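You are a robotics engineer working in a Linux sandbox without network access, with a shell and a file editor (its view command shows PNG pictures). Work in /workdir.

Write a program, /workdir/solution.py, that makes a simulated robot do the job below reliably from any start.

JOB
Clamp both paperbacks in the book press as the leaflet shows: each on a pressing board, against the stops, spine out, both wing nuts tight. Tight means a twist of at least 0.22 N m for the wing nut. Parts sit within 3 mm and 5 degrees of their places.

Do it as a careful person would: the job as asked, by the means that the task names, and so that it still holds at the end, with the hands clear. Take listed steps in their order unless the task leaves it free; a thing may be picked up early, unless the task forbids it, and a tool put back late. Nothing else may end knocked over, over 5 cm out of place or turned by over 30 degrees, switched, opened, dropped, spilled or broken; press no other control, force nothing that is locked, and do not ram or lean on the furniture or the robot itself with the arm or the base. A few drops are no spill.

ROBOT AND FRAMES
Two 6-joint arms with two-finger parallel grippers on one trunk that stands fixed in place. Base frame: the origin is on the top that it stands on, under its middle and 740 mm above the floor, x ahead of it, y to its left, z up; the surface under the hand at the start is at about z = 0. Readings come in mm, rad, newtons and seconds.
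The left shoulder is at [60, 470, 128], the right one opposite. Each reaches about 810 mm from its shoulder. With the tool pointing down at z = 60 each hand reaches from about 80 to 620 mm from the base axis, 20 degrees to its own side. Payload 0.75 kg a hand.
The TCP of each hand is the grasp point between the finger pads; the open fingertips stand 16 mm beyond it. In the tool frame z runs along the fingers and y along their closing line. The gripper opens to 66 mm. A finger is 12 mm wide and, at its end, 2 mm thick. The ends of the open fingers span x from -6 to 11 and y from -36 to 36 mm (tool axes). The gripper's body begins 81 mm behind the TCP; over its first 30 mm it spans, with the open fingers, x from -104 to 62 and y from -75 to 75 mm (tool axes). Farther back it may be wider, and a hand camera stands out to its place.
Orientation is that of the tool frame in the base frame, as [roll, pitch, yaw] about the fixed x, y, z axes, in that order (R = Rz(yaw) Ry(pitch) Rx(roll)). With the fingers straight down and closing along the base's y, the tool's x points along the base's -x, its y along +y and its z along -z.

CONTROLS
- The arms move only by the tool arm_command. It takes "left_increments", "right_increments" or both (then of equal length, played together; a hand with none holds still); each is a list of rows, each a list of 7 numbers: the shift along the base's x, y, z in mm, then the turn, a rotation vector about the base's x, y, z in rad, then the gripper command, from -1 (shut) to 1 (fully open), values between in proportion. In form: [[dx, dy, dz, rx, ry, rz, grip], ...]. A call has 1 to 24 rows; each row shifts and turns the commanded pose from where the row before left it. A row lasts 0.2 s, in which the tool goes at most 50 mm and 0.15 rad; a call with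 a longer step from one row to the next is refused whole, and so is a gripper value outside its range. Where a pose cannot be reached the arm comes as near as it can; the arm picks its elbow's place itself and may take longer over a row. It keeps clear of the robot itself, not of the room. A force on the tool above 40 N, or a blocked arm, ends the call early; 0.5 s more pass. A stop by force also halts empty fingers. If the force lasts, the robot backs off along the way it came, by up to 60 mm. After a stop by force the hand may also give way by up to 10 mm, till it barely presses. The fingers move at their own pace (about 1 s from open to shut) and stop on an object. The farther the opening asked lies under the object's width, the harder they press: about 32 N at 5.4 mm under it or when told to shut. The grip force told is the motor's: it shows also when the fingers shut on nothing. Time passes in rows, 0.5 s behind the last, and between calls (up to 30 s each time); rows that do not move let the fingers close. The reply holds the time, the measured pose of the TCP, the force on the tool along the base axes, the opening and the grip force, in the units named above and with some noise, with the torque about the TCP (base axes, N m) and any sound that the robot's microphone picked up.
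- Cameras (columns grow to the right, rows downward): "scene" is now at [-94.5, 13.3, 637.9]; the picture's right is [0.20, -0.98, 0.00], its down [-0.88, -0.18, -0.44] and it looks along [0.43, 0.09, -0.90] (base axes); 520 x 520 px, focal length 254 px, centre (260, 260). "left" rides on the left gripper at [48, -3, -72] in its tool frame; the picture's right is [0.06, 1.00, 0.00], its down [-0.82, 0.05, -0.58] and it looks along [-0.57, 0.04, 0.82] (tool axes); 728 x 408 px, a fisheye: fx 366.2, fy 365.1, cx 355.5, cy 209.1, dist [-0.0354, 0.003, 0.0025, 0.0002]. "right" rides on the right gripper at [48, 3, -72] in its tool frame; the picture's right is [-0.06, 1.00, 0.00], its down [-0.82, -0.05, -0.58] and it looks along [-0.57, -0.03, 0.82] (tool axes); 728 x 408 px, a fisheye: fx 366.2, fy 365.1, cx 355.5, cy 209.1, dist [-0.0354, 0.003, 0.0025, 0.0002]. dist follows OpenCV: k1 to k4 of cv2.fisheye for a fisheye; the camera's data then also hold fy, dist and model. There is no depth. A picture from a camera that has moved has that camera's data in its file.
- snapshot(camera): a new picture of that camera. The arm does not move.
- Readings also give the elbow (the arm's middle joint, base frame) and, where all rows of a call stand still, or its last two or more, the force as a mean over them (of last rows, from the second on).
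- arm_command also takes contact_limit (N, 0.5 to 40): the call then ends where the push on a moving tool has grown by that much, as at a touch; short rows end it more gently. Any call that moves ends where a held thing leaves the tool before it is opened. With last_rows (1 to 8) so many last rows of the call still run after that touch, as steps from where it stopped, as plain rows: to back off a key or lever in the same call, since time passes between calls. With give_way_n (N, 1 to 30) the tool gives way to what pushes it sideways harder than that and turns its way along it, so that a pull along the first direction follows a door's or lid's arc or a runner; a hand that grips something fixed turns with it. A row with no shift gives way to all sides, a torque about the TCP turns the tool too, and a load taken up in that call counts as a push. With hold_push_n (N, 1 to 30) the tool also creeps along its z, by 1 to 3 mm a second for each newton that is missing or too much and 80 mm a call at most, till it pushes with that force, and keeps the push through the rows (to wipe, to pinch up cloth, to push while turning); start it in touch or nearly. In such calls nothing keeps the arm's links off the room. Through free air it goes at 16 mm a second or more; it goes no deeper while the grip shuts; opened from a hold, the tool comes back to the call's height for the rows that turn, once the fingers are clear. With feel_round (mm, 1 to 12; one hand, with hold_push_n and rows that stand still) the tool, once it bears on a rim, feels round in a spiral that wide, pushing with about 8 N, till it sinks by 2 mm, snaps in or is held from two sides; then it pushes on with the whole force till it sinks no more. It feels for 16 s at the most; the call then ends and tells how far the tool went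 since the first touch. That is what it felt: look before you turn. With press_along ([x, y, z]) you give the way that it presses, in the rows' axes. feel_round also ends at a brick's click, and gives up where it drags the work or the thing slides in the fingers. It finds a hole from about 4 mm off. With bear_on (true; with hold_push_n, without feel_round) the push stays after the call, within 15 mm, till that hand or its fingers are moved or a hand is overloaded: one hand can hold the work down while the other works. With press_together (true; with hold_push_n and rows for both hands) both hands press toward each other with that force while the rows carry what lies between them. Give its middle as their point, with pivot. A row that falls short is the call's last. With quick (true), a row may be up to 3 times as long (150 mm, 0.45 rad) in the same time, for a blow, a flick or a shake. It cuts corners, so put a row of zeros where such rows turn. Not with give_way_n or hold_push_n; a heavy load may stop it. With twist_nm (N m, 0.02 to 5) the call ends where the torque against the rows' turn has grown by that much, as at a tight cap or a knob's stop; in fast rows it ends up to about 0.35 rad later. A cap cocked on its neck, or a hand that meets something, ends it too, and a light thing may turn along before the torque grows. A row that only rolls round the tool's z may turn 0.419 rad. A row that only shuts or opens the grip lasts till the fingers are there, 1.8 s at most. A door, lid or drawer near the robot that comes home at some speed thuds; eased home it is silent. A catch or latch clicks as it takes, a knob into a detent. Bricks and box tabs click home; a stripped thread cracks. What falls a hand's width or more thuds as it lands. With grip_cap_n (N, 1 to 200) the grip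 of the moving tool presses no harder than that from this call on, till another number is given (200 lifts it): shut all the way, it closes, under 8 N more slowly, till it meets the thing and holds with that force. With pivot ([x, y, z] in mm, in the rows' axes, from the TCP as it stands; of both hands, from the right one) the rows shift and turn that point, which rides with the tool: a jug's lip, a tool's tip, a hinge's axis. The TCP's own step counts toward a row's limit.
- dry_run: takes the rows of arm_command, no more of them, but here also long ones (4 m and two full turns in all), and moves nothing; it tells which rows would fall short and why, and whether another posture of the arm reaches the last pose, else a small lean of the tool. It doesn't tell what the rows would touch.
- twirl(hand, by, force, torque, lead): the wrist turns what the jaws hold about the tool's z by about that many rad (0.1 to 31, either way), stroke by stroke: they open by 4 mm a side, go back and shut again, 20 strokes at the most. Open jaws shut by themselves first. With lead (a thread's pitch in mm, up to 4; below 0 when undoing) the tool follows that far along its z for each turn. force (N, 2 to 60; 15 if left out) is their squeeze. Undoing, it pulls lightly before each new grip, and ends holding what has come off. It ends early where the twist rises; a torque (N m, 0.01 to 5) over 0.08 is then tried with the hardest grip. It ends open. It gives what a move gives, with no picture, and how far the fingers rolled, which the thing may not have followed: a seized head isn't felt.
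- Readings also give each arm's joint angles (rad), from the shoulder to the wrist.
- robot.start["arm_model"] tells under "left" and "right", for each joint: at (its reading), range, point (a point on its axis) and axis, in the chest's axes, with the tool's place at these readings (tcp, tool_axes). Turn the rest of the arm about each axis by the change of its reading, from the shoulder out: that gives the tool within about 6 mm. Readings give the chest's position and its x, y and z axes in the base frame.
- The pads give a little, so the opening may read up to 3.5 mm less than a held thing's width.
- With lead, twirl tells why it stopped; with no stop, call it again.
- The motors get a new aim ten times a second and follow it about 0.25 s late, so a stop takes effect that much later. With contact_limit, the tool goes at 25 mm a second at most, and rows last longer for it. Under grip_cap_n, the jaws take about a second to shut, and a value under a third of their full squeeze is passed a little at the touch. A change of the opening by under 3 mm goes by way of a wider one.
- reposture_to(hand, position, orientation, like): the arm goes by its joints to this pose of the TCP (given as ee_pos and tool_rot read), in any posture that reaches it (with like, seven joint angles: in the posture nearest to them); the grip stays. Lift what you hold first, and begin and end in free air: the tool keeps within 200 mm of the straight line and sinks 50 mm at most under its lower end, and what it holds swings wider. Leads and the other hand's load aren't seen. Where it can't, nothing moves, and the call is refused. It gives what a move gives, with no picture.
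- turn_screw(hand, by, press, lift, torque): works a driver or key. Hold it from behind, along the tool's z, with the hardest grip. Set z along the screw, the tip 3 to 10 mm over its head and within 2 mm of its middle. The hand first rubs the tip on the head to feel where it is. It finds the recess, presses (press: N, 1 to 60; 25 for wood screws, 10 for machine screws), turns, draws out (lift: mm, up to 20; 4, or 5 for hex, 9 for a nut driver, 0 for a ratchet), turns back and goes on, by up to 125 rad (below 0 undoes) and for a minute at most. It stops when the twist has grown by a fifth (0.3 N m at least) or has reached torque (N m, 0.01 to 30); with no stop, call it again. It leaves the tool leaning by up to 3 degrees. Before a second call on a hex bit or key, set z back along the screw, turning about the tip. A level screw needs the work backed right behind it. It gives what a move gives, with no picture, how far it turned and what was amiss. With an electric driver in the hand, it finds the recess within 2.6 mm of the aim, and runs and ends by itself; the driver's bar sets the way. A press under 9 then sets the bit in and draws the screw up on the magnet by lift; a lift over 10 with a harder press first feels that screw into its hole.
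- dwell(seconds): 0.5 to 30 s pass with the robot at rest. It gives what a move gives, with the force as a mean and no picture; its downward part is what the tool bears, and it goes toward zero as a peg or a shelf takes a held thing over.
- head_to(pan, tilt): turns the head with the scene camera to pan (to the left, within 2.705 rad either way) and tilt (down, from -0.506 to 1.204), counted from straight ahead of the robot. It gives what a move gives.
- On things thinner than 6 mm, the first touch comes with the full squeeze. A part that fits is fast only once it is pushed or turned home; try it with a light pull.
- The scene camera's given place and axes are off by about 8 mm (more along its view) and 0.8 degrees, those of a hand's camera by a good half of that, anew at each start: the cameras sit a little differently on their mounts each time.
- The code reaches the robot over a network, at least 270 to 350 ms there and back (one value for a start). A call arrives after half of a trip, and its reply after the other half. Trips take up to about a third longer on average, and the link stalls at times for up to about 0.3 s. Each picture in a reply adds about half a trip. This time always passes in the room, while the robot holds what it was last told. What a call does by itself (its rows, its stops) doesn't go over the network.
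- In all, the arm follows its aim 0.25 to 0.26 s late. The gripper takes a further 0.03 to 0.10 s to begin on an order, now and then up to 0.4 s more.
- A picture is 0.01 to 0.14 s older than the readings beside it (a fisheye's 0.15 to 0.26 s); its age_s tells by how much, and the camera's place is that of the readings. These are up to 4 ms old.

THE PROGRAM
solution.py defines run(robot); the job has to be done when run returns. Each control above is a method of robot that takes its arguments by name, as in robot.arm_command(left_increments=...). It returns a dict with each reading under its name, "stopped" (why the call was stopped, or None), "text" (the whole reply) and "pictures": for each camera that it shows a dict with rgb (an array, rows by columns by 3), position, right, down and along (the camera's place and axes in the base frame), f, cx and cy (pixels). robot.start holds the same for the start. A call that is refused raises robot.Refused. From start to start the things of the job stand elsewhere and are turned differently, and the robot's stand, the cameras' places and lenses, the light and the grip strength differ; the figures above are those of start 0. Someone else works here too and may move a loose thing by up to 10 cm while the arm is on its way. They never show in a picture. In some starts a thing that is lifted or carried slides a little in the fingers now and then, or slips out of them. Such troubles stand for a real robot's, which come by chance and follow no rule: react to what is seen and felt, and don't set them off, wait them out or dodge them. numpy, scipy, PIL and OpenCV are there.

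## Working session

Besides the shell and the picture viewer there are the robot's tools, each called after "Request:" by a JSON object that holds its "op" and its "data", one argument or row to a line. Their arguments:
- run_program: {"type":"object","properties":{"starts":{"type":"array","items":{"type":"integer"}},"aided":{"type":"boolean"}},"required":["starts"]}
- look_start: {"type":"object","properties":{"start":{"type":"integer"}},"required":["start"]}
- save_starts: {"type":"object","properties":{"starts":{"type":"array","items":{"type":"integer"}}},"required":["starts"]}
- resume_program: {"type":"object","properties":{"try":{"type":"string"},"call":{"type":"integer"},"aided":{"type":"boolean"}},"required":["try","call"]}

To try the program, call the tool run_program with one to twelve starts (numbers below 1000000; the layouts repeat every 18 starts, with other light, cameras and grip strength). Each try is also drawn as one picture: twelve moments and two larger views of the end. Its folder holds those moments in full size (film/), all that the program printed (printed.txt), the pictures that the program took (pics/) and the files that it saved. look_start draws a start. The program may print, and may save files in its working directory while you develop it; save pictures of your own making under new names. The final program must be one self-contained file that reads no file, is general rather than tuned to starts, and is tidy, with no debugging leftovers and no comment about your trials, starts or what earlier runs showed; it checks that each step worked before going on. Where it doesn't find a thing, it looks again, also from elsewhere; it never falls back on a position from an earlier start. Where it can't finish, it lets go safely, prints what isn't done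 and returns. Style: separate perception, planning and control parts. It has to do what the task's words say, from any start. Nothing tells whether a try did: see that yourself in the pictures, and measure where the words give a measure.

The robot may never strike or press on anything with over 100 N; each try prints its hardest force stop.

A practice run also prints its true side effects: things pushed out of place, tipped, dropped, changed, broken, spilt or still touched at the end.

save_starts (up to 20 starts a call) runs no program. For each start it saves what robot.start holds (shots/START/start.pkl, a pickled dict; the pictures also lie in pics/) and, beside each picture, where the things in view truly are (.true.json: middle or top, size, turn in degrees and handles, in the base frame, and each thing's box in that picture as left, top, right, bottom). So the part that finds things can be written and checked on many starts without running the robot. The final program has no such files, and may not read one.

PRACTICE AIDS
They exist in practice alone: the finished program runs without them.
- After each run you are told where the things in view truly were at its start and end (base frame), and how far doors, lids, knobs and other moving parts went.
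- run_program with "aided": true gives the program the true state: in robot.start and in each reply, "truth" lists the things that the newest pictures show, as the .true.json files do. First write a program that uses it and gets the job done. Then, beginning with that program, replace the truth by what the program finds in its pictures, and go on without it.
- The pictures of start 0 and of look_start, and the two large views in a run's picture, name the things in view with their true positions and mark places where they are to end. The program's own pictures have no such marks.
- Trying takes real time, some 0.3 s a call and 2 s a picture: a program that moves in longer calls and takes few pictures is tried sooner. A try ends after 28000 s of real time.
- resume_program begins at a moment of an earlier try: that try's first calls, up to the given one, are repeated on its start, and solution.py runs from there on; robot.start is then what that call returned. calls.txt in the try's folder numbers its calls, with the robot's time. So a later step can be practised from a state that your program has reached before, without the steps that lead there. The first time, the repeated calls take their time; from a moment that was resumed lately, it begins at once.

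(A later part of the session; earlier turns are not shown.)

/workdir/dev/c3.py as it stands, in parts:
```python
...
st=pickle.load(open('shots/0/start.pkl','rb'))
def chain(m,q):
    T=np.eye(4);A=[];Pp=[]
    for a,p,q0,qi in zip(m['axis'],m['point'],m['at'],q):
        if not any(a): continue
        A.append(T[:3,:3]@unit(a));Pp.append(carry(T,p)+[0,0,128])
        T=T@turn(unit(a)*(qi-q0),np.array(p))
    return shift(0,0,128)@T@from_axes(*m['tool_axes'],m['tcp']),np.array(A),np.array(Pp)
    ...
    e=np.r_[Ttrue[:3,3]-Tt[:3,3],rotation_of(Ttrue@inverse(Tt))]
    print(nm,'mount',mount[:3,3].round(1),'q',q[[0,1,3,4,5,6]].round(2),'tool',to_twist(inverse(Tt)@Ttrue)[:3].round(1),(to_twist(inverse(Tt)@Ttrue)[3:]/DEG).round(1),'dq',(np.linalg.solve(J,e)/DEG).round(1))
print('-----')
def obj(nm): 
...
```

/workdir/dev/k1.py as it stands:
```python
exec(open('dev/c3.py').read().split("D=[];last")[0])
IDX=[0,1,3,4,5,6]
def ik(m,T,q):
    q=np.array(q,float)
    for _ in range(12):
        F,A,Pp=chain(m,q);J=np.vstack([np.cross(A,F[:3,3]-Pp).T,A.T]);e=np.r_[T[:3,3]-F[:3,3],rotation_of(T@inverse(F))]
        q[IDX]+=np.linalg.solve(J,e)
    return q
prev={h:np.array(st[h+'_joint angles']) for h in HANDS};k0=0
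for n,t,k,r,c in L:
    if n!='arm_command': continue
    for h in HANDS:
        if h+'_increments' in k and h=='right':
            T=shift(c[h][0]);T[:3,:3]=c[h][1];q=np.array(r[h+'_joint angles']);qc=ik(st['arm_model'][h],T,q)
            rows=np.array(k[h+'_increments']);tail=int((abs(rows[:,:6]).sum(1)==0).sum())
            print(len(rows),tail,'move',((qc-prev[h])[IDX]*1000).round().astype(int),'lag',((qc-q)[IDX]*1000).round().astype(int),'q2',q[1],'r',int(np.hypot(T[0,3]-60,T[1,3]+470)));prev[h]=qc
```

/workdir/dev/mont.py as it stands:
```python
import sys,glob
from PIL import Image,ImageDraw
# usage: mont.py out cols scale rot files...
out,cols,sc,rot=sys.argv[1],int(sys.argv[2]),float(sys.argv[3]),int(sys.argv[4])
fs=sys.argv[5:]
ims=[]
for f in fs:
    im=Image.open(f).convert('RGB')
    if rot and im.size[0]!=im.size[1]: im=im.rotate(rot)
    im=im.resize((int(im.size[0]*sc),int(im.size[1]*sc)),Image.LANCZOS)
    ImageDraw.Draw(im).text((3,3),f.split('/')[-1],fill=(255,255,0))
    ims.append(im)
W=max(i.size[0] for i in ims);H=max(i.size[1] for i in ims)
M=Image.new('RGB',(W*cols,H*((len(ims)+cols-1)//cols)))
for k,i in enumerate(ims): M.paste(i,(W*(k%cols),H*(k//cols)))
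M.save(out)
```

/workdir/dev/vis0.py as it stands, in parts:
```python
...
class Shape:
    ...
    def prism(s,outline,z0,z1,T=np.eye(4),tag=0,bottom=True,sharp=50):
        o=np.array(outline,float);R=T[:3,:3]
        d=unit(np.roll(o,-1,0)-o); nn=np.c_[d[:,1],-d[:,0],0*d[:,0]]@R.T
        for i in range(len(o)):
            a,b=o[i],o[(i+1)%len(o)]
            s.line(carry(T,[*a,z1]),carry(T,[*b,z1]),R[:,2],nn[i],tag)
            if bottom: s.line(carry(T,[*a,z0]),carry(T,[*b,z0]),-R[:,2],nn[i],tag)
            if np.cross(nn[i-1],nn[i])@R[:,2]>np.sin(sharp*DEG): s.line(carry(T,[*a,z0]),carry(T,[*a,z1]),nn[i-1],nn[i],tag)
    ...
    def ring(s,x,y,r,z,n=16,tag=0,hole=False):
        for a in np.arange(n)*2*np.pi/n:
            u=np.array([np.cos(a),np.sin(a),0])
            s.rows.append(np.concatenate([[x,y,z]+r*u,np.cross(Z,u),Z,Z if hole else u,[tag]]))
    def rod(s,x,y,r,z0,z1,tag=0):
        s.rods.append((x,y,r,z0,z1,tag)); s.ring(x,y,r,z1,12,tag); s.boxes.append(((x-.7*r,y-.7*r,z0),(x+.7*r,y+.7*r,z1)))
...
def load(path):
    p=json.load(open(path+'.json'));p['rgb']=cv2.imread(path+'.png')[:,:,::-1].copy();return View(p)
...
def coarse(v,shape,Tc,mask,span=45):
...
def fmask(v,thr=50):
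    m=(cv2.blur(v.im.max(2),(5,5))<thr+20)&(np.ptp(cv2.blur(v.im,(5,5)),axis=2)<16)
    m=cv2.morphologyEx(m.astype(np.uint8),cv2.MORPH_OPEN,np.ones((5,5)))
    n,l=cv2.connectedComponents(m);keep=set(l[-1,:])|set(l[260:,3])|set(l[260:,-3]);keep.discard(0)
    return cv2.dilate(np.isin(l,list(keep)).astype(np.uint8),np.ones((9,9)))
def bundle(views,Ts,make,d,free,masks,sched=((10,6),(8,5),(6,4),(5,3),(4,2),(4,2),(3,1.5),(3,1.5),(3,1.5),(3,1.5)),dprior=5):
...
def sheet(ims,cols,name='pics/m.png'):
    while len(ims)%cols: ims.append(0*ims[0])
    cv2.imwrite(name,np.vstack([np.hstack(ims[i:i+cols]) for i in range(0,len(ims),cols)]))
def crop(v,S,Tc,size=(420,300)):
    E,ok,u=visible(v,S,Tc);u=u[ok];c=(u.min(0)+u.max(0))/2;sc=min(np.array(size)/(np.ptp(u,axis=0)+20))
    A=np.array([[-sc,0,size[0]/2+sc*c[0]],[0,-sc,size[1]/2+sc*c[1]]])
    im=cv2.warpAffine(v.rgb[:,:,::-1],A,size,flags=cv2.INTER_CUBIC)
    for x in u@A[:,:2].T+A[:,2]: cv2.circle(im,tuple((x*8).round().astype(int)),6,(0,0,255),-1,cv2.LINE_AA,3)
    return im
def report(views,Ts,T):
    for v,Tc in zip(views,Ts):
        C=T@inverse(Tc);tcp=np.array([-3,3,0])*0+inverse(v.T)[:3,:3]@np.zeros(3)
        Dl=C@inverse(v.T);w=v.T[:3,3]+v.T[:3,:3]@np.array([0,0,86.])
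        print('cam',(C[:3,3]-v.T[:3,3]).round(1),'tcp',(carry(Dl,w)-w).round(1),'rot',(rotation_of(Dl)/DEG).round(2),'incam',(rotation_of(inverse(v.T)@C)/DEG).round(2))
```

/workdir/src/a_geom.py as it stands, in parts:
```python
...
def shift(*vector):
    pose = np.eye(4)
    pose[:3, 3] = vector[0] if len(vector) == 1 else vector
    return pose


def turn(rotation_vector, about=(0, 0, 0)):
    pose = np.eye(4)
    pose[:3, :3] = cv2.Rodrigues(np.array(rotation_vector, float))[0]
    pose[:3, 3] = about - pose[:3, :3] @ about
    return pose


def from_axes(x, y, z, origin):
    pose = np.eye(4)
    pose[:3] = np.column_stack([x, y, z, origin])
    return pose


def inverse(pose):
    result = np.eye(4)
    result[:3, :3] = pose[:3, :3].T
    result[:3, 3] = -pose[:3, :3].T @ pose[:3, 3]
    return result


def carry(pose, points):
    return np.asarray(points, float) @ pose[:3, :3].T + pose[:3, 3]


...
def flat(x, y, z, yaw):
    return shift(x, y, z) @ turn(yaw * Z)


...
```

View /workdir/start0/pics/000_scene.png

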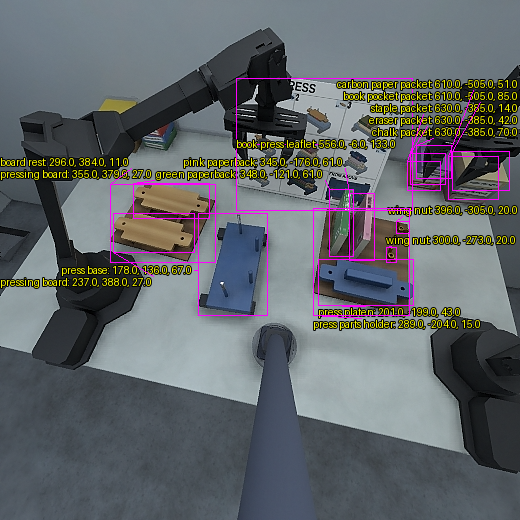

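```bash
cd /workdir; cat > dev/k4.py <<'E'
exec(open('dev/k1.py').read().split("prev={h")[0])
np.set_printoptions(suppress=True,linewidth=170)
for h in HANDS:
    R=[];G=[];Dq=[];prev=np.array(st[h+'_joint angles'])
    for n,t,k,r,c in L:
        if n!='arm_command' or h+'_increments' not in k: continue
        T=shift(c[h][0]);T[:3,:3]=c[h][1];q=np.array(r[h+'_joint angles']);qc=ik(st['arm_model'][h],T,q)
        F,A,Pp=chain(st['arm_model'][h],q);J=np.vstack([np.cross(A,F[:3,3]-Pp).T/1000,A.T])
        tau=J.T@np.r_[r[h+'_contact_force'],r[h+'_torque']]
        lag=(qc-q)[IDX]*1000
        if abs(lag).max()<60: R.append(np.r_[lag,tau]);G.append(q[IDX]);Dq.append((qc-prev)[IDX]*1000)
        prev=qc
    R=np.array(R);print(h,len(R))
    for j in range(6):
        A=np.c_[R[:,6+j],np.ones(len(R))];x=np.linalg.lstsq(A,R[:,j],rcond=None)[0]
        print(j,'lag=%.2f*tau+%.2f'%tuple(x),'res %.2f'%np.std(A@x-R[:,j]),'lag sd %.2f'%R[:,j].std(),'tau range',R[:,6+j].min().round(2),R[:,6+j].max().round(2))
    print(np.c_[np.array(Dq)[:,1],R[:,1],R[:,7],np.array(G)[:,1],np.array(Dq)[:,2],R[:,2],R[:,8]].round(2)[:24])
E
python dev/k4.py; sed -n 1,60p runs/005_start0/printed.txt | cut -c1-200
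```

```text
left 52
0 lag=1.47*tau+8.90 res 11.81 lag sd 11.82 tau range -0.8 0.72
1 lag=-3.89*tau+0.66 res 16.19 lag sd 16.68 tau range -2.21 2.9
2 lag=-2.86*tau+19.31 res 8.71 lag sd 12.30 tau range -4.4 5.72
3 lag=1.64*tau+-15.18 res 13.79 lag sd 13.80 tau range -0.76 0.61
4 lag=2.92*tau+-28.85 res 15.43 lag sd 16.12 tau range -3.42 4.26
5 lag=60.88*tau+9.01 res 14.88 lag sd 15.04 tau range -0.06 0.07
[[  49.48   15.48    2.82    0.46 -195.84   -8.84    5.72]
 [-406.66  -31.18   -0.05    0.1   616.96   32.11   -4.4 ]
 [   0.    -29.18    0.33    0.1     0.     30.11   -3.86]
 [  -0.    -29.18    0.24    0.1     0.     30.11   -3.52]
 [-532.23  -17.41   -0.13   -0.44  531.4    32.51   -4.03]
 [  -7.33  -15.74   -0.21   -0.45   69.87   32.38   -3.83]
 [   0.    -15.74    0.12   -0.45   -0.     32.38   -2.94]
 [-298.15  -21.89   -0.19   -0.74  261.51   37.89   -3.32]
 [   3.73   -8.82    0.81   -0.76 -130.1    18.12    2.73]
 [ 590.82   -4.      0.7    -0.18 -500.04   21.08    4.21]
 [  -0.     -8.      0.53   -0.17    0.     28.08    3.64]
 [  -0.    -10.      0.25   -0.17    0.     29.08    3.08]
 [-453.59    9.41    0.19   -0.64  377.59   17.67    0.03]
 [  -2.25    7.16   -0.7    -0.64   40.07   26.74   -2.72]
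 [   2.25    9.41    0.98   -0.64  -40.07    7.67    2.74]
 [ 569.78   14.19    0.44   -0.08 -502.55   -0.88    3.96]
 [  -0.     10.19    0.88   -0.07    0.      4.12    3.71]
 [   2.58    7.77    0.67   -0.07  -68.56    6.56    4.05]
 [  79.84   17.61    1.05    0.   -107.4    -2.84    4.24]
 [  -0.     14.61    0.81    0.      0.      1.16    4.09]
 [   1.22   15.83    0.93    0.    -12.72    2.45    4.45]
 [-223.41  -37.01    0.1    -0.16  310.81   38.02   -4.09]
 [  74.11   11.11   -2.21   -0.14  359.84   25.86   -2.23]
 [ -59.5   -20.39    2.9    -0.16 -156.12    5.75    2.44]]
right 52
0 lag=-1.56*tau+1.60 res 7.22 lag sd 7.24 tau range -0.97 0.71
1 lag=-5.72*tau+-2.03 res 14.16 lag sd 15.85 tau range -2.08 2.36
2 lag=-1.38*tau+5.11 res 9.37 lag sd 10.25 tau range -4.36 5.25
3 lag=-13.77*tau+-3.13 res 9.46 lag sd 10.26 tau range -0.66 0.5
4 lag=0.99*tau+-11.63 res 12.82 lag sd 12.91 tau range -2.56 3.0
5 lag=2.51*tau+-0.23 res 7.98 lag sd 7.98 tau range -0.05 0.09
[[ -201.87   -14.87    -0.3     -0.17   194.8      9.8     -4.07]
 [    0.      -4.87     0.27    -0.18    -0.       7.8      0.16]
 [  122.57    20.7      0.52    -0.08  -100.13   -14.33     3.79]
 [   35.65    19.35    -1.32    -0.04   265.33     3.      -1.2 ]
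 [  -27.04    -7.69     1.76    -0.04  -108.09   -10.09     1.79]
 [ -228.98   -11.66    -0.23    -0.27   234.2     11.11    -3.91]
 [   48.01    10.34    -1.23    -0.24   155.78     7.89    -1.44]
 [  -54.66   -14.32     2.01    -0.27  -210.78   -10.89     1.66]
 [  197.63     8.31     0.47    -0.1   -212.7     -3.59     4.1 ]
 [    0.       8.31     0.45    -0.1     -0.      -1.59     3.38]
 [    0.       8.31     0.28    -0.1      0.      -1.59     2.31]
 [ -590.32   -20.01    -0.16    -0.66   537.02    18.44    -3.28]
 [   30.64     8.63    -0.86    -0.66   195.76    12.2     -1.56]
 [  -27.78   -10.15     1.19    -0.66  -136.52    -2.32     1.58]
 [  -13.24    23.61     0.84    -0.71   -17.4     -5.72     3.69]
 [   20.19    22.79    -1.25    -0.69   133.58     8.86    -1.82]
 [  -20.19     2.61     1.25    -0.69  -133.58    -9.72     1.79]
 [ 1048.99    20.6      0.61     0.34 -1042.86   -26.58     3.6 ]
 [  133.06    15.66    -1.64     0.48   294.94    -3.64    -1.83]
 [ -133.06   -25.4      1.8      0.39  -294.94   -10.58     0.87]
 [ -309.18   -23.58    -0.38     0.08   346.33     9.75    -4.36]
 [  159.8     12.21    -2.08     0.2    324.23     5.98    -2.  ]
 [ -159.8    -16.58     1.94     0.07  -324.23   -11.25     1.33]
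 [ -121.88   -21.46     0.2     -0.05   145.39    15.14    -3.6 ]]
step [-60, 60, -40, 0, 0, 0] 4 2 -> d [-56.9  59.3 -44.5] [17. 12. -0.] lag [-3.1  0.7  4.5] [-17. -12.   0.] F [11.4, -13.4, 4.8] None
step [1.0, 0, 0, 0, 0, 0] 1 0 -> d [-0.1  0.1  0.8] [-1. -1.  0.] lag [-2.   0.6  3.7] [-16. -11.   0.] F [9.3, -13.1, 2.7] None
step [1.0, 0, 0, 0, 0, 0] 1 0 -> d [-0.1  0.1  0.1] [ 0.  0. -2.] lag [-0.9  0.5  3.6] [-16. -11.   2.] F [7.9, -9.3, 1.6] None
step [1.0, 0, 0, 0, 0, 0] 1 0 -> d [0.2 0.3 0.1] [-0. -0.  2.] lag [-0.1  0.2  3.5] [-16. -11.   0.] F [3.8, -6.2, -1.8] None
step [1.0, 0, 0, 0, 0, 0] 1 0 -> d [0.1 0.1 0.2] [0. 0. 0.] lag [0.8 0.1 3.3] [-16. -11.   0.] F [2.2, -4.1, -1.8] None
step [1.0, 0, 0, 0, 0, 0] 1 0 -> d [0.8 0.7 0.3] [-2. -2.  2.] lag [ 1.  -0.6  3. ] [-14.  -9.  -2.] F [4.1, -6.5, 0.0] None
step [1.0, 0, 0, 0, 0, 0] 1 0 -> d [ 0.  -0.1  0.2] [0. 0. 0.] lag [ 2.  -0.5  2.8] [-14.  -9.  -2.] F [2.6, -4.7, -1.9] None
step [-1.0, 0, 0, 0, 0, 0] 1 0 -> d [0.1 0.  0.2] [-2. -0.  0.] lag [ 0.9 -0.5  2.6] [-12.  -9.  -2.] F [1.9, -1.2, -2.5] None
step [-1.0, 0, 0, 0, 0, 0] 1 0 -> d [ 0.  -0.2  0.2] [-0. -2. -2.] lag [-0.1 -0.3  2.4] [-12.  -7.   0.] F [5.5, -8.0, 1.4] None
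step [-1.0, 0, 0, 0, 0, 0] 1 0 -> d [-0.1  0.   0.1] [0. 0. 0.] lag [-1.  -0.3  2.3] [-12.  -7.   0.] F [9.3, -11.0, 4.1] None
step [-1.0, 0, 0, 0, 0, 0] 1 0 -> d [-0.7 -0.4  0. ] [0. 0. 0.] lag [-1.3  0.1  2.3] [-12.  -7.   0.] F [10.1, -12.2, 5.2] None
step [-1.0, 0, 0, 0, 0, 0] 1 0 -> d [-0.8 -0.2  0. ] [0. 0. 0.] lag [-1.5  0.3  2.3] [-12.  -7.   0.] F [9.6, -12.4, 4.4] None
step [-1.0, 0, 0, 0, 0, 0] 1 0 -> d [-0.7 -0.4 -1. ] [0. 0. 0.] lag [-1.8  0.7  3.3] [-12.  -7.   0.] F [10.0, -13.3, 5.5] None
step [0, 1.0, 0, 0, 0, 0] 1 0 -> d [-0.4  0.5 -0.5] [ 2.  2. -0.] lag [-1.4  1.2  3.8] [-14.  -9.   0.] F [10.1, -14.7, 4.9] None
step [0, 1.0, 0, 0, 0, 0] 1 0 -> d [-0.7  1.1  0.6] [0. 0. 0.] lag [-0.7  1.1  3.2] [-14.  -9.   0.] F [10.0, -13.9, 4.6] None
step [0, 1.0, 0, 0, 0, 0] 1 0 -> d [-0.4  0.9  0.1] [0. 0. 0.] lag [-0.3  1.2  3.1] [-14.  -9.   0.] F [9.5, -13.6, 4.8] None
step [0, 1.0, 0, 0, 0, 0] 1 0 -> d [-0.6  1.2 -0.6] [ 0. -0.  2.] lag [0.3 1.  3.7] [-14.  -9.  -2.] F [9.7, -14.3, 4.1] None
step [0, 1.0, 0, 0, 0, 0] 1 0 -> d [-0.1  0.2  0. ] [0. 0. 0.] lag [0.4 1.8 3.7] [-14.  -9.  -2.] F [8.8, -14.2, 4.0] None
step [0, 1.0, 0, 0, 0, 0] 1 0 -> d [-0.2  1.   0.6] [0. 0. 0.] lag [0.6 1.8 3.1] [-14.  -9.  -2.] F [9.5, -14.3, 4.6] None
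step [0, -1.0, 0, 0, 0, 0] 1 0 -> d [0.2 0.3 0. ] [ 0. -2.  1.] lag [0.4 0.5 3.1] [-14.  -7.  -3.] F [5.8, -9.3, 2.1] None
step [0, -1.0, 0, 0, 0, 0] 1 0 -> d [0.  0.  0.1] [0. 0. 0.] lag [ 0.4 -0.5  3. ] [-14.  -7.  -3.] F [4.5, -6.7, -0.5] None
step [0, -1.0, 0, 0, 0, 0] 1 0 -> d [0.  0.  0.2] [-2. -0.  0.] lag [ 0.4 -1.5  2.8] [-12.  -7.  -3.] F [1.8, -1.4, -3.1] None
step [0, -1.0, 0, 0, 0, 0] 1 0 -> d [-1.  -0.8  0.4] [ 0.  0. -3.] lag [ 1.4 -1.7  2.4] [-12.  -7.   0.] F [-0.1, 1.4, -5.6] None
step [0, -1.0, 0, 0, 0, 0] 1 0 -> d [ 0.1 -0.2  0.3] [-2. -2.  0.] lag [ 1.3 -2.5  2.1] [-10.  -5.   0.] F [-0.8, 2.9, -4.5] None
step [0, -1.0, 0, 0, 0, 0] 1 0 -> d [ 0.3 -0.7  1.1] [-1. -1.  0.] lag [ 1.  -2.8  1. ] [-9. -4.  0.] F [-3.6, 5.9, -5.8] None
step [0, 0, 1.0, 0, 0, 0] 1 0 -> d [ 0.2 -0.4  0.9] [-4. -2.  0.] lag [ 0.8 -2.4  1.1] [-5. -2.  0.] F [-4.6, 6.3, -7.2] None
step [0, 0, 1.0, 0, 0, 0] 1 0 -> d [ 0.1 -0.2  0.4] [0. 0. 0.] lag [ 0.7 -2.2  1.7] [-5. -2.  0.] F [-3.0, 5.4, -6.7] None
step [0, 0, 1.0, 0, 0, 0] 1 0 -> d [-0.8  0.1  0.2] [ 2. -0. -0.] lag [ 1.5 -2.3  2.5] [-7. -2.  0.] F [-3.3, 6.2, -8.0] None
step [0, 0, 1.0, 0, 0, 0] 1 0 -> d [ 0.5 -0.6  2.4] [-2.  0.  0.] lag [ 1.  -1.7  1.1] [-5. -2.  0.] F [-4.2, 6.2, -6.8] None
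step [0, 0, 1.0, 0, 0, 0] 1 0 -> d [0.  0.1 1.4] [0. 0. 0.] lag [ 1.  -1.8  0.7] [-5. -2.  0.] F [-2.9, 6.1, -7.9] None
step [0, 0, 1.0, 0, 0, 0] 1 0 -> d [ 0.  -0.1  0.4] [0. 0. 0.] lag [ 1.  -1.7  1.3] [-5. -2.  0.] F [-1.4, 0.2, -4.9] None
step [0, 0, -1.0, 0, 0, 0] 1 0 -> d [-0.2  0.   0.2] [0. 0. 0.] lag [ 1.2 -1.7  0.1] [-5. -2.  0.] F [2.0, -0.8, -2.1] None
step [0, 0, -1.0, 0, 0, 0] 1 0 -> d [0.  0.  0.1] [-0. -2. -0.] lag [ 1.2 -1.7 -1. ] [-5.  0.  0.] F [2.9, -4.2, 1.4] None
step [0, 0, -1.0, 0, 0, 0] 1 0 -> d [0. 0. 0.] [0. 0. 0.] lag [ 1.2 -1.7 -2. ] [-5.  0.  0.] F [1.9, -1.3, 1.1] None
step [0, 0, -1.0, 0, 0, 0] 1 0 -> d [ 0.3 -0.5  0. ] [-3. -2.  0.] lag [ 0.9 -1.2 -3. ] [-2.  2.  0.] F [3.0, -4.1, 3.0] None
step [0, 0, -1.0, 0, 0, 0] 1 0 -> d [ 0.2 -0.3 -0.2] [0. 0. 0.] lag [ 0.7 -0.9 -3.8] [-2.  2.  0.] F [3.7, -5.5, 4.0] None
step [0, 0, -1.0, 0, 0, 0] 1 0 -> d [ 0.3 -0.4 -0.3] [-2. -1.  0.] lag [ 0.4 -0.5 -4.5] [0. 3. 0.] F [3.8, -4.4, 5.0] None
step [0, 0, 0, 0, 0, 0] 1 0 -> d [-0.1  0.1 -0.1] [0. 0. 0.] lag [ 0.5 -0.6 -4.4] [0. 3. 0.] F [3.3, -4.0, 4.0] None
step [0, 0, 0, 0, 0, 0] 1 0 -> d [ 0.2  0.  -0.2] [0. 0. 0.] lag [ 0.3 -0.6 -4.2] [0. 3. 0.] F [4.7, -4.0, 4.8] None
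step [0, 0, 0, 0.006, 0, 0] 1 0 -> d [-0.1  0.1 -0.1] [0. 0. 0.] lag [ 0.4 -0.7 -4.1] [6. 3. 0.] F [2.5, -5.0, 4.1] None
step [0, 0, 0, 0.006, 0, 0] 1 0 -> d [0.  0.5 0. ] [ 2. -0. -0.] lag [ 0.4 -1.2 -4.1] [10.  3.  0.] F [-2.1, 4.9, -3.4] None
step [0, 0, 0, 0.006, 0, 0] 1 0 -> d [-0.7 -0.3  0. ] [ 1. -2. -0.] lag [ 1.1 -0.9 -4.1] [15.  5.  0.] F [-0.6, 3.0, -1.9] None
step [0, 0, 0, 0.006, 0, 0] 1 0 -> d [-0.9  1.7  0.3] [11.  3. -2.] lag [ 2.  -2.6 -4.4] [10.  2.  2.] F [-7.5, 11.8, -6.5] None
step [0, 0, 0, -0.006, 0, 0] 1 0 -> d [ 0.1 -0.2  0.2] [-0. -2.  0.] lag [ 1.9 -2.4 -4.6] [4. 4. 2.] F [-4.0, 7.1, -3.3] None
step [0, 0, 0, -0.006, 0, 0] 1 0 -> d [ 0.1 -0.1  0.1] [0. 0. 0.] lag [ 1.8 -2.3 -4.7] [-2.  4.  2.] F [-3.8, 5.5, -1.5] None
step [0, 0, 0, -0.006, 0, 0] 1 0 -> d [ 0.8 -1.   0.3] [-6. -3.  0.] lag [ 1.  -1.3 -5. ] [-2.  7.  2.] F [-0.4, -2.0, 3.4] None
step [0, 0, 0, -0.006, 0, 0] 1 0 -> d [ 0.2 -1.4 -0.5] [-10.   3.   2.] lag [ 0.8  0.1 -4.5] [ 2.  4. -0.] F [3.8, -7.2, 7.3] None
step [0, 0, 0, 0, 0, 0.006] 1 0 -> d [ 0.   0.1 -0.2] [-0.  1.  7.] lag [ 0.8  0.  -4.3] [ 2.  3. -1.] F [2.8, -4.2, 4.2] None
step [0, 0, 0, 0, 0, 0.006] 1 0 -> d [ 0.   0.  -0.1] [0. 0. 0.] lag [ 0.8  0.  -4.2] [2. 3. 5.] F [2.8, -3.6, 3.5] None
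step [0, 0, 0, 0, 0, 0.006] 1 0 -> d [-0.1  0.1 -0.2] [ 0. -0.  5.] lag [ 0.9 -0.1 -4. ] [2. 3. 6.] F [3.8, -4.6, 4.6] None
step [0, 0, 0, 0, 0, 0.006] 1 0 -> d [ 0.1 -0.3  0.1] [-0. -0.  3.] lag [ 0.8  0.2 -4.1] [2. 3. 9.] F [0.9, -2.4, 3.2] None
step [0, 0, 0, 0, 0, -0.006] 1 0 -> d [ 0.1  0.1 -0.1] [0. 0. 0.] lag [ 0.7  0.1 -4. ] [2. 3. 3.] F [0.7, -2.6, 3.2] None
step [0, 0, 0, 0, 0, -0.006] 1 0 -> d [ 0.   0.  -0.1] [0. 0. 0.] lag [ 0.7  0.1 -3.9] [ 2.  3. -3.] F [1.7, -2.2, 1.5] None
step [0, 0, 0, 0, 0, -0.006] 1 0 -> d [0. 0. 0.] [ 0.  0. -3.] lag [ 0.7  0.1 -3.9] [ 2.  3. -6.] F [1.2, -2.3, 1.1] None
step [0, 0, 0, 0, 0, -0.006] 1 0 -> d [-0.1  0.1 -0.1] [ 2. -1. -5.] lag [ 0.8  0.  -3.8] [-0.  4. -7.] F [1.1, -1.8, 1.3] None
step [0, 0, -5, 0, 0, 0] 2 0 -> d [ 0.1 -0.1 -3.1] [-3. -1.  0.] lag [ 0.7  0.1 -5.7] [ 3.  5. -7.] F [3.7, -6.5, 6.4] None
step [0, 0, -5, 0, 0, 0] 2 0 -> d [-0.4  0.3 -5.1] [0. 0. 0.] lag [ 1.1 -0.2 -5.6] [ 3.  5. -7.] F [5.2, -5.9, 6.3] None
step [0, 0, -5, 0, 0, 0] 2 0 -> d [-0.4  0.4 -5.5] [ 1.  0. -2.] lag [ 1.5 -0.6 -5.1] [ 2.  5. -5.] F [3.5, -5.7, 5.0] None
step [0, 0, -5, 0, 0, 0] 2 0 -> d [ 0.6 -0.2 -3.5] [-5. -2.  0.] lag [ 0.9 -0.4 -6.6] [ 7.  7. -5.] F [2.3, -4.5, 6.0] None
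step [0, 0, 5, 0, 0, 0] 2 0 -> d [-0.7  1.6 -0.1] [ 7.  5. -0.] lag [ 1.6 -2.  -1.5] [-0.  2. -5.] F [-4.7, 5.1, -6.0] None
```

```bash
cd /workdir; cat > dev/k5.py <<'E'
exec(open('dev/k1.py').read().split("prev={h")[0])
np.set_printoptions(suppress=True,linewidth=170,precision=2)
h='right'
rows=[];prev=np.array(st[h+'_joint angles'])
for n,t,k,r,c in L:
    if n!='arm_command' or h+'_increments' not in k: continue
    T=shift(c[h][0]);T[:3,:3]=c[h][1];q=np.array(r[h+'_joint angles']);qc=ik(st['arm_model'][h],T,q)
    F,A,Pp=chain(st['arm_model'][h],q);J=np.vstack([np.cross(A,F[:3,3]-Pp).T/1000,A.T])
    d=(qc-prev)[IDX];prev=qc
    if abs(d).min()<0.002: continue
    rows.append((J,(qc-q)[IDX]*1000,np.sign(d),np.array(r[h+'_contact_force']),np.array(r[h+'_torque'])))
print(len(rows))
for name,fn in dict(inv=lambda J:np.linalg.inv(J.T)[:3],pinv=lambda J:np.linalg.pinv(J[:3].T)).items():
  for what in(1,2):
    A=np.vstack([np.c_[fn(r[0])*r[what],fn(r[0])] for r in rows]);b=np.concatenate([r[3] for r in rows])
    x=np.linalg.lstsq(A,b,rcond=None)[0];print(name,what,x,np.std(A@x-b),b.std())
for r in rows[:14]: print(r[2],r[3],r[4],np.linalg.inv(r[0].T)[3:]@r[2])
E
python dev/k5.py; ls runs/005_start0; cat dev/x3.py
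```

```text
16
inv 1 [-0.04 -0.18  0.05 -0.27 -0.08  0.03 -0.61 -2.18 -1.1  -2.23 -2.78  0.62] 6.020243284678445 8.34698023197944
inv 2 [-0.1  -0.69 -2.67  0.21  0.52 -0.01 -0.06  0.86  0.78  0.47  0.68 -0.  ] 1.2325089245110594 8.34698023197944
pinv 1 [   -0.02    -0.09    -0.31    -0.18    -0.13   632.2      1.02     4.14    -1.3     -2.92     4.73 -2667.05] 6.1345152205837294 8.34698023197944
pinv 2 [  -0.13    0.48   -5.12   -0.11    1.54 -239.36   -0.34    2.18   -1.67    0.27    2.95 -409.15] 1.271035528243733 8.34698023197944
[ 1.  1. -1.  1.  1.  1.] [-6.4 -9.8 -7.8] [ 0.21 -0.36 -0.07] [-2.19  1.13 -0.39]
[ 1. -1.  1. -1. -1.  1.] [ 1.9 11.7  3.6] [0.1  0.1  0.05] [ 2.27 -2.83 -0.29]
[-1.  1. -1.  1.  1. -1.] [ -6.1 -11.1  -7. ] [ 0.43 -0.06  0.01] [-1.07  2.91  0.41]
[-1. -1.  1.  1. -1. -1.] [7.8 2.7 6.5] [-0.24  0.31  0.14] [ 4.14 -0.51  0.75]
[ 1. -1. -1. -1. -1.  1.] [ 0.2 -6.3 -7.9] [0.38 0.03 0.06] [ 0.7  -3.85 -2.05]
[-1.  1. -1.  1.  1. -1.] [-13.6  -5.4  -5.5] [ 0.07 -0.34 -0.06] [0.61 2.65 0.81]
[ 1. -1.  1. -1. -1.  1.] [13.6  5.9  4.6] [-0.09  0.34  0.02] [-0.73 -3.19 -1.07]
[-1. -1.  1. -1. -1. -1.] [11.4  6.3  2.9] [-0.23  0.26 -0.03] [ 1.27 -2.28  0.9 ]
[-1.  1. -1. -1.  1. -1.] [-13.   -5.9  -6.8] [ 0.23 -0.31 -0.05] [-0.94  2.5   1.04]
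[-1.  1. -1.  1.  1. -1.] [-15.2  -3.4  -7.1] [-0.07 -0.39 -0.12] [1.14 2.7  1.32]
[ 1.  1. -1. -1.  1.  1.] [-13.6 -13.6  -7.3] [ 0.2  -0.41 -0.04] [-3.66  1.18  0.08]
[ 1. -1.  1. -1. -1.  1.] [ 5.7 12.7  4.1] [-0.31  0.23 -0.09] [ 1.77 -3.39 -0.45]
[-1.  1. -1.  1.  1. -1.] [-10.6 -12.7  -8.1] [ 0.39 -0.13  0.  ] [-1.3   3.47  0.28]
[-1. -1.  1.  1. -1. -1.] [11.7  5.4  4.7] [-0.25  0.28  0.11] [ 3.65 -1.47  0.37]
calls.txt
film
film.png
log.pkl
pics
printed.txt
solution.py
def run(robot):
    b=Bot(robot)
    h='left'
    def step(v,n=1,tail=0,**k):
        p0,R0=b.pose(h)
        r=robot.arm_command(left_increments=[[*map(float,np.array(v)/n),1]]*n+[[0,0,0,0,0,0,1]]*tail,**k);b.last=r
        LOG.append((v,n,tail,{a:c for a,c in r.items()}))
        p,R=b.pose(h);acc[:]+=v
        print('step',v,n,tail,'-> d',(p-p0).round(1),(Rot.from_matrix(R@R0.T).as_rotvec()*1000).round(0),'lag',(acc[:3]-(p-P0)).round(1),((acc[3:]-Rot.from_matrix(R@RR.T).as_rotvec())*1000).round(0),'F',r['left_contact_force'],r['stopped'])
    acc=np.zeros(6);P0,RR=b.pose(h)
    step([-60,60,-40,0,0,0],4,2)
    for ax in range(3):
        for sg in(1,-1):
            for i in range(6):
                v=[0]*6;v[ax]=sg*1.;step(v)
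    for i in range(2): step([0]*6)
    for ax in(3,5):
        for sg in(1,-1):
            for i in range(4):
                v=[0]*6;v[ax]=sg*.006;step(v)
    for i in range(4): step([0,0,-5,0,0,0],2)
    for i in range(4): step([0,0,5,0,0,0],2)
    step([0,0,-20,0,0,0],4,contact_limit=20)
    step([0,0,20,0,0,0],4,contact_limit=20)
    save()
```

```bash
cd /workdir; cat > dev/n1.py <<'E'
exec(open('dev/vis0.py').read())
ims=[]
for k in(115,119,124,129,134):
    v=load('runs/004_start0/pics/%03d_right'%k)
    l=np.log(v.im+4);m=(l[...,2]-l[...,1]<-.7)&(l[...,0]-l[...,1]>0)&(v.im[...,1]>50)
    n,lab,stt,cen=cv2.connectedComponentsWithStats(m.astype(np.uint8));j=1+stt[1:,4].argmax();c=cen[j];print(k,c,stt[j],v.T[:3,3],v.T[:3,2])
    sc=min(3.5,380/max(stt[j,2:4]))
    A=np.array([[-sc,0,220+sc*c[0]],[0,-sc,200+sc*c[1]]]);ims.append(cv2.warpAffine(v.rgb[:,:,::-1],A,(440,400),flags=cv2.INTER_CUBIC))
sheet(ims,3)
E
python dev/n1.py
```

```text
115 [338.76910828 209.59076433] [ 314  185   49   50 1256] [ 383.8 -301.9  144.4] [ 0.10089559 -0.03280873 -0.99435591]
119 [333.82332332 206.82632633] [ 268  180  130   48 1998] [ 353.3 -260.4  128.6] [ 0.35447038 -0.37743378 -0.85550833]
124 [331.39387613 189.34446764] [ 309  152   48   68 1437] [ 339.  -359.1  116.7] [ 0.46447598  0.45599032 -0.75916723]
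129 [340.62930616 204.27413877] [ 271  177  133   50 2061] [ 443.5 -353.9  121.7] [-0.4143735   0.42374432 -0.80544109]
134 [373.13913043 205.62028986] [358 187  29  37 690] [ 478.2 -387.7  118.6] [-0.56907908  0.56348715 -0.59885827]
```

View /workdir/pics/m.png

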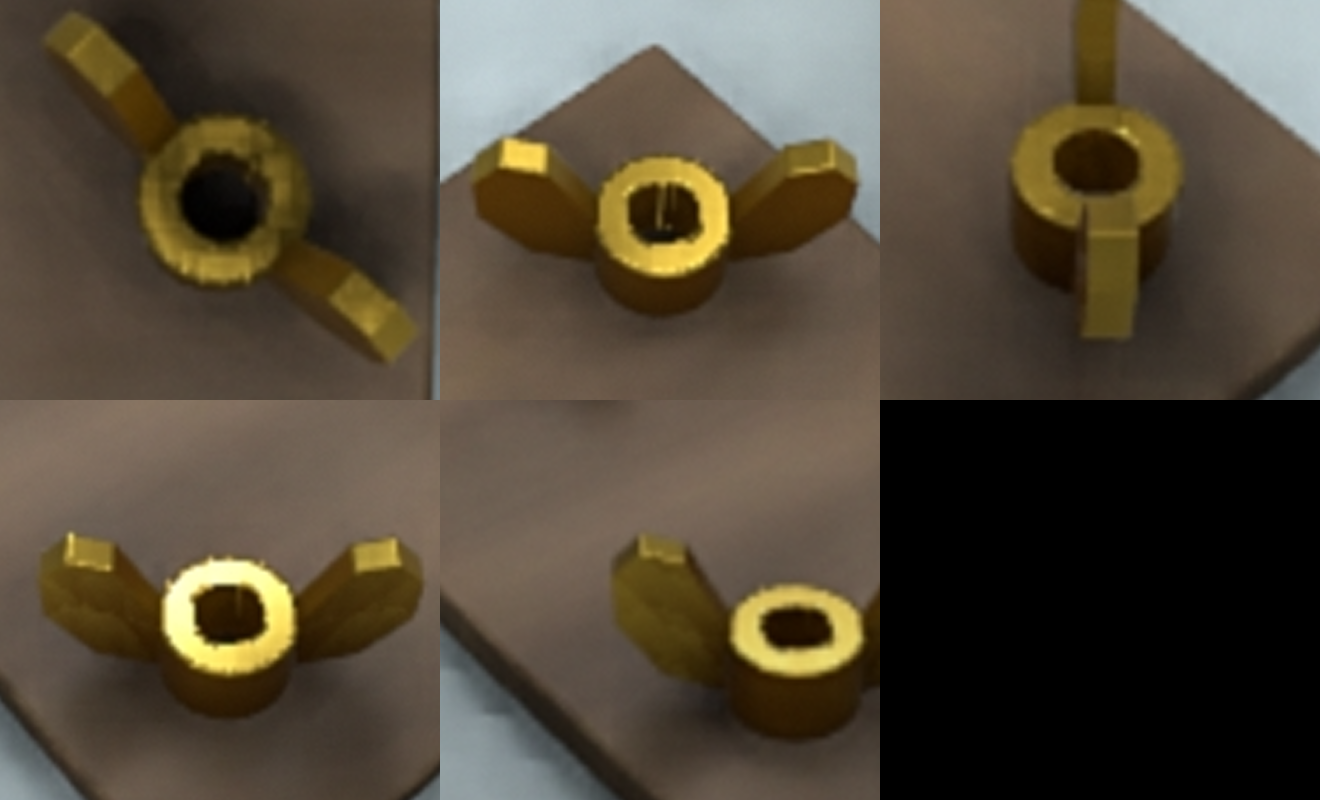

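```bash
cd /workdir; cat > dev/n2.py <<'E'
exec(open('dev/c3.py').read().split("print('-----')")[0].replace("    print(nm,'mount'","    0 and print(nm,'mount'"))
# base-frame correction of the right camera from the platen views
import glob
def nut(d):
    s=Shape(1.5);s.rod(0,0,d['r'],0,d['h']);s.ring(0,0,d['r'],d['h'],24);s.ring(0,0,d['hr'],d['h'],16,hole=True)
    for a in np.arange(24)*np.pi/12:
        u=np.array([np.cos(a),np.sin(a),0]);s.rows.append(np.concatenate([d['r']*u,np.cross(Z,u),-Z,u,[0]]))
    o=[(d['r']-.2,d['z0']),(d['x1'],d['z1']),(d['x2'],d['z2']),(d['x3'],d['z3']),(d['x4'],d['z4']),(d['x5'],d['z4']),(d['r']-.2,d['z6'])]
    for k in(0,1):
        T=turn(k*np.pi*Z)@from_axes(X,Z,-Y,[0,0,0])
        s.prism(o,-d['t'],d['t'],T,sharp=25)
        lo,hi=carry(T,[(12,10,-d['t']),(20,19,d['t'])]);s.boxes.append((np.minimum(lo,hi),np.maximum(lo,hi)))
        lo,hi=carry(T,[(8,5,-d['t']),(15,12,d['t'])]);s.boxes.append((np.minimum(lo,hi),np.maximum(lo,hi)))
    s.boxes+=[((-7.8,-3,0),(7.8,3,d['h'])),((-3,-7.8,0),(3,7.8,d['h']))]
    return s
ND=dict(r=8.5,h=12,hr=4.3,z0=3,x1=15,z1=6,x2=21.5,z2=14,x3=21.5,z3=21,x4=19,z4=24,x5=14.5,z6=13,t=2)
V=[load('runs/004_start0/pics/%03d_right'%k) for k in(115,119,124,129,134)]
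T=flat(396,-305,8,-133*DEG);Ts=[];M=[]
for v in V:
    m=fmask(v);M.append(m);Tc=inverse(v.T)@T
    l=np.log(v.im+4);b=((l[...,2]-l[...,1]<-.7)&(l[...,0]-l[...,1]>0)&(v.im[...,1]>25)).astype(np.float32)
    Tc=coarse(v,nut(ND),Tc,m,span=70);Ts.append(Tc)
d,Ts=bundle(V,Ts,nut,ND,[],M)
d,Ts=bundle(V,Ts,nut,ND,['h','hr','z0','x1','z1','x2','z2','x3','z3','x4','z4','x5','z6','t'],M,sched=((6,4),(5,3),(5,3),(4,2),(4,2),(4,2),(3,1.5),(3,1.5),(3,1.5),(3,1.5),(3,1.5)),dprior=1)
sheet([crop(v,nut(d),T_,(440,330)) for v,T_ in zip(V,Ts)],3)
report(V,Ts,T)
E
python dev/n2.py
```

```text
median |res| 0.58 inl 0.68
{}
median |res| 0.32 inl 0.87
{'h': '12.42~0.12', 'hr': '4.56~0.03', 'z0': '3.10~0.18', 'x1': '17.23~0.16', 'z1': '6.46~0.19', 'x2': '23.00~0.08', 'z2': '15.25~0.20', 'x3': '22.98~0.07', 'z3': '22.63~0.20', 'x4': '19.53~0.06', 'z4': '25.71~0.17', 'x5': '14.19~0.05', 'z6': '12.53~0.17', 't': '2.15~0.02'}
cam [-3.4  6.5  7.7] tcp [-2.3  7.2  7.8] rot [ 0.07 -0.63  3.49] incam [-0.72  0.46 -3.44]
cam [-2.5  8.1  7.4] tcp [0.5 9.9 8. ] rot [-0.34 -0.66  3.95] incam [-0.71  2.25 -3.25]
cam [-7.3 -2.4  3.6] tcp [-8.   0.3  4.8] rot [-0.1  -1.93  4.02] incam [-1.27  1.57 -3.98]
cam [ 0.4 -4.6 10. ] tcp [ 0.6 -8.   8.2] rot [-0.72 -2.18  4.08] incam [ 2.08  1.52 -3.91]
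cam [ 3.5 -6.3  9.3] tcp [  2.7 -10.5   6.4] rot [-0.75 -2.64  4.01] incam [ 2.5   2.32 -3.46]
```

View /workdir/pics/m.png

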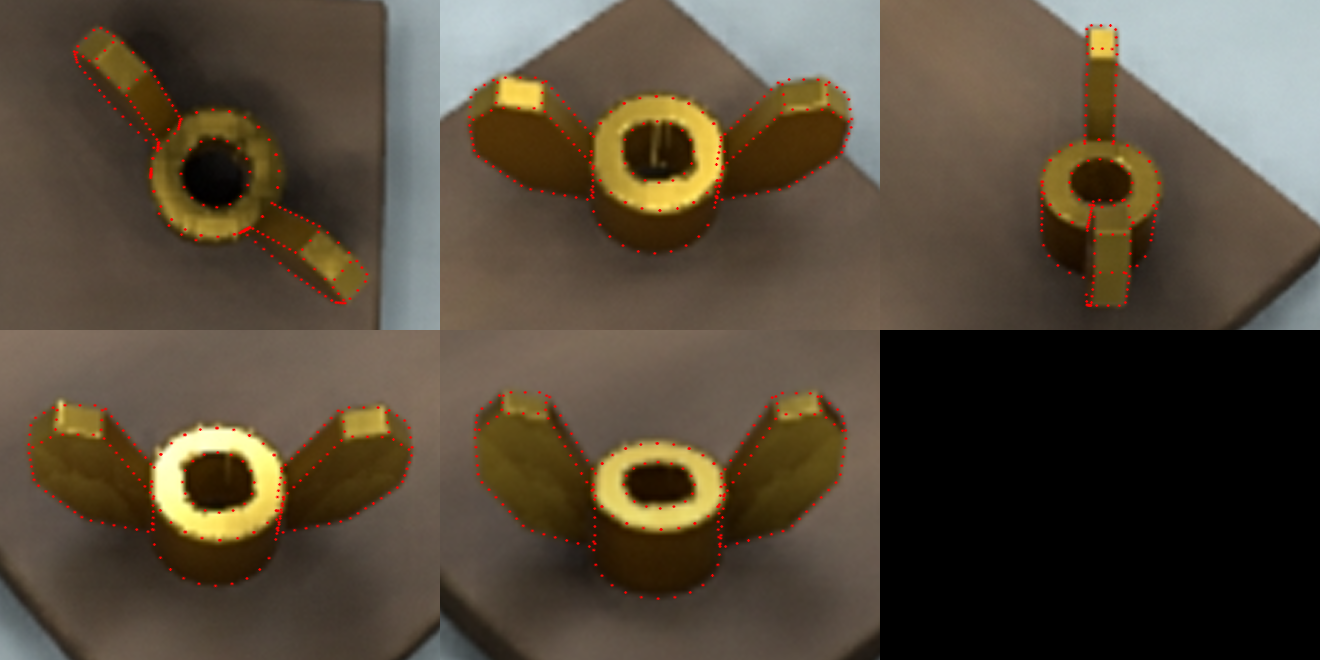

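```bash
cd /workdir; python dev/mont.py pics/m.png 3 0.9 0 shots/{2,5,6,9,11,17}/pics/000_scene.png
```

```text
(no output)
```

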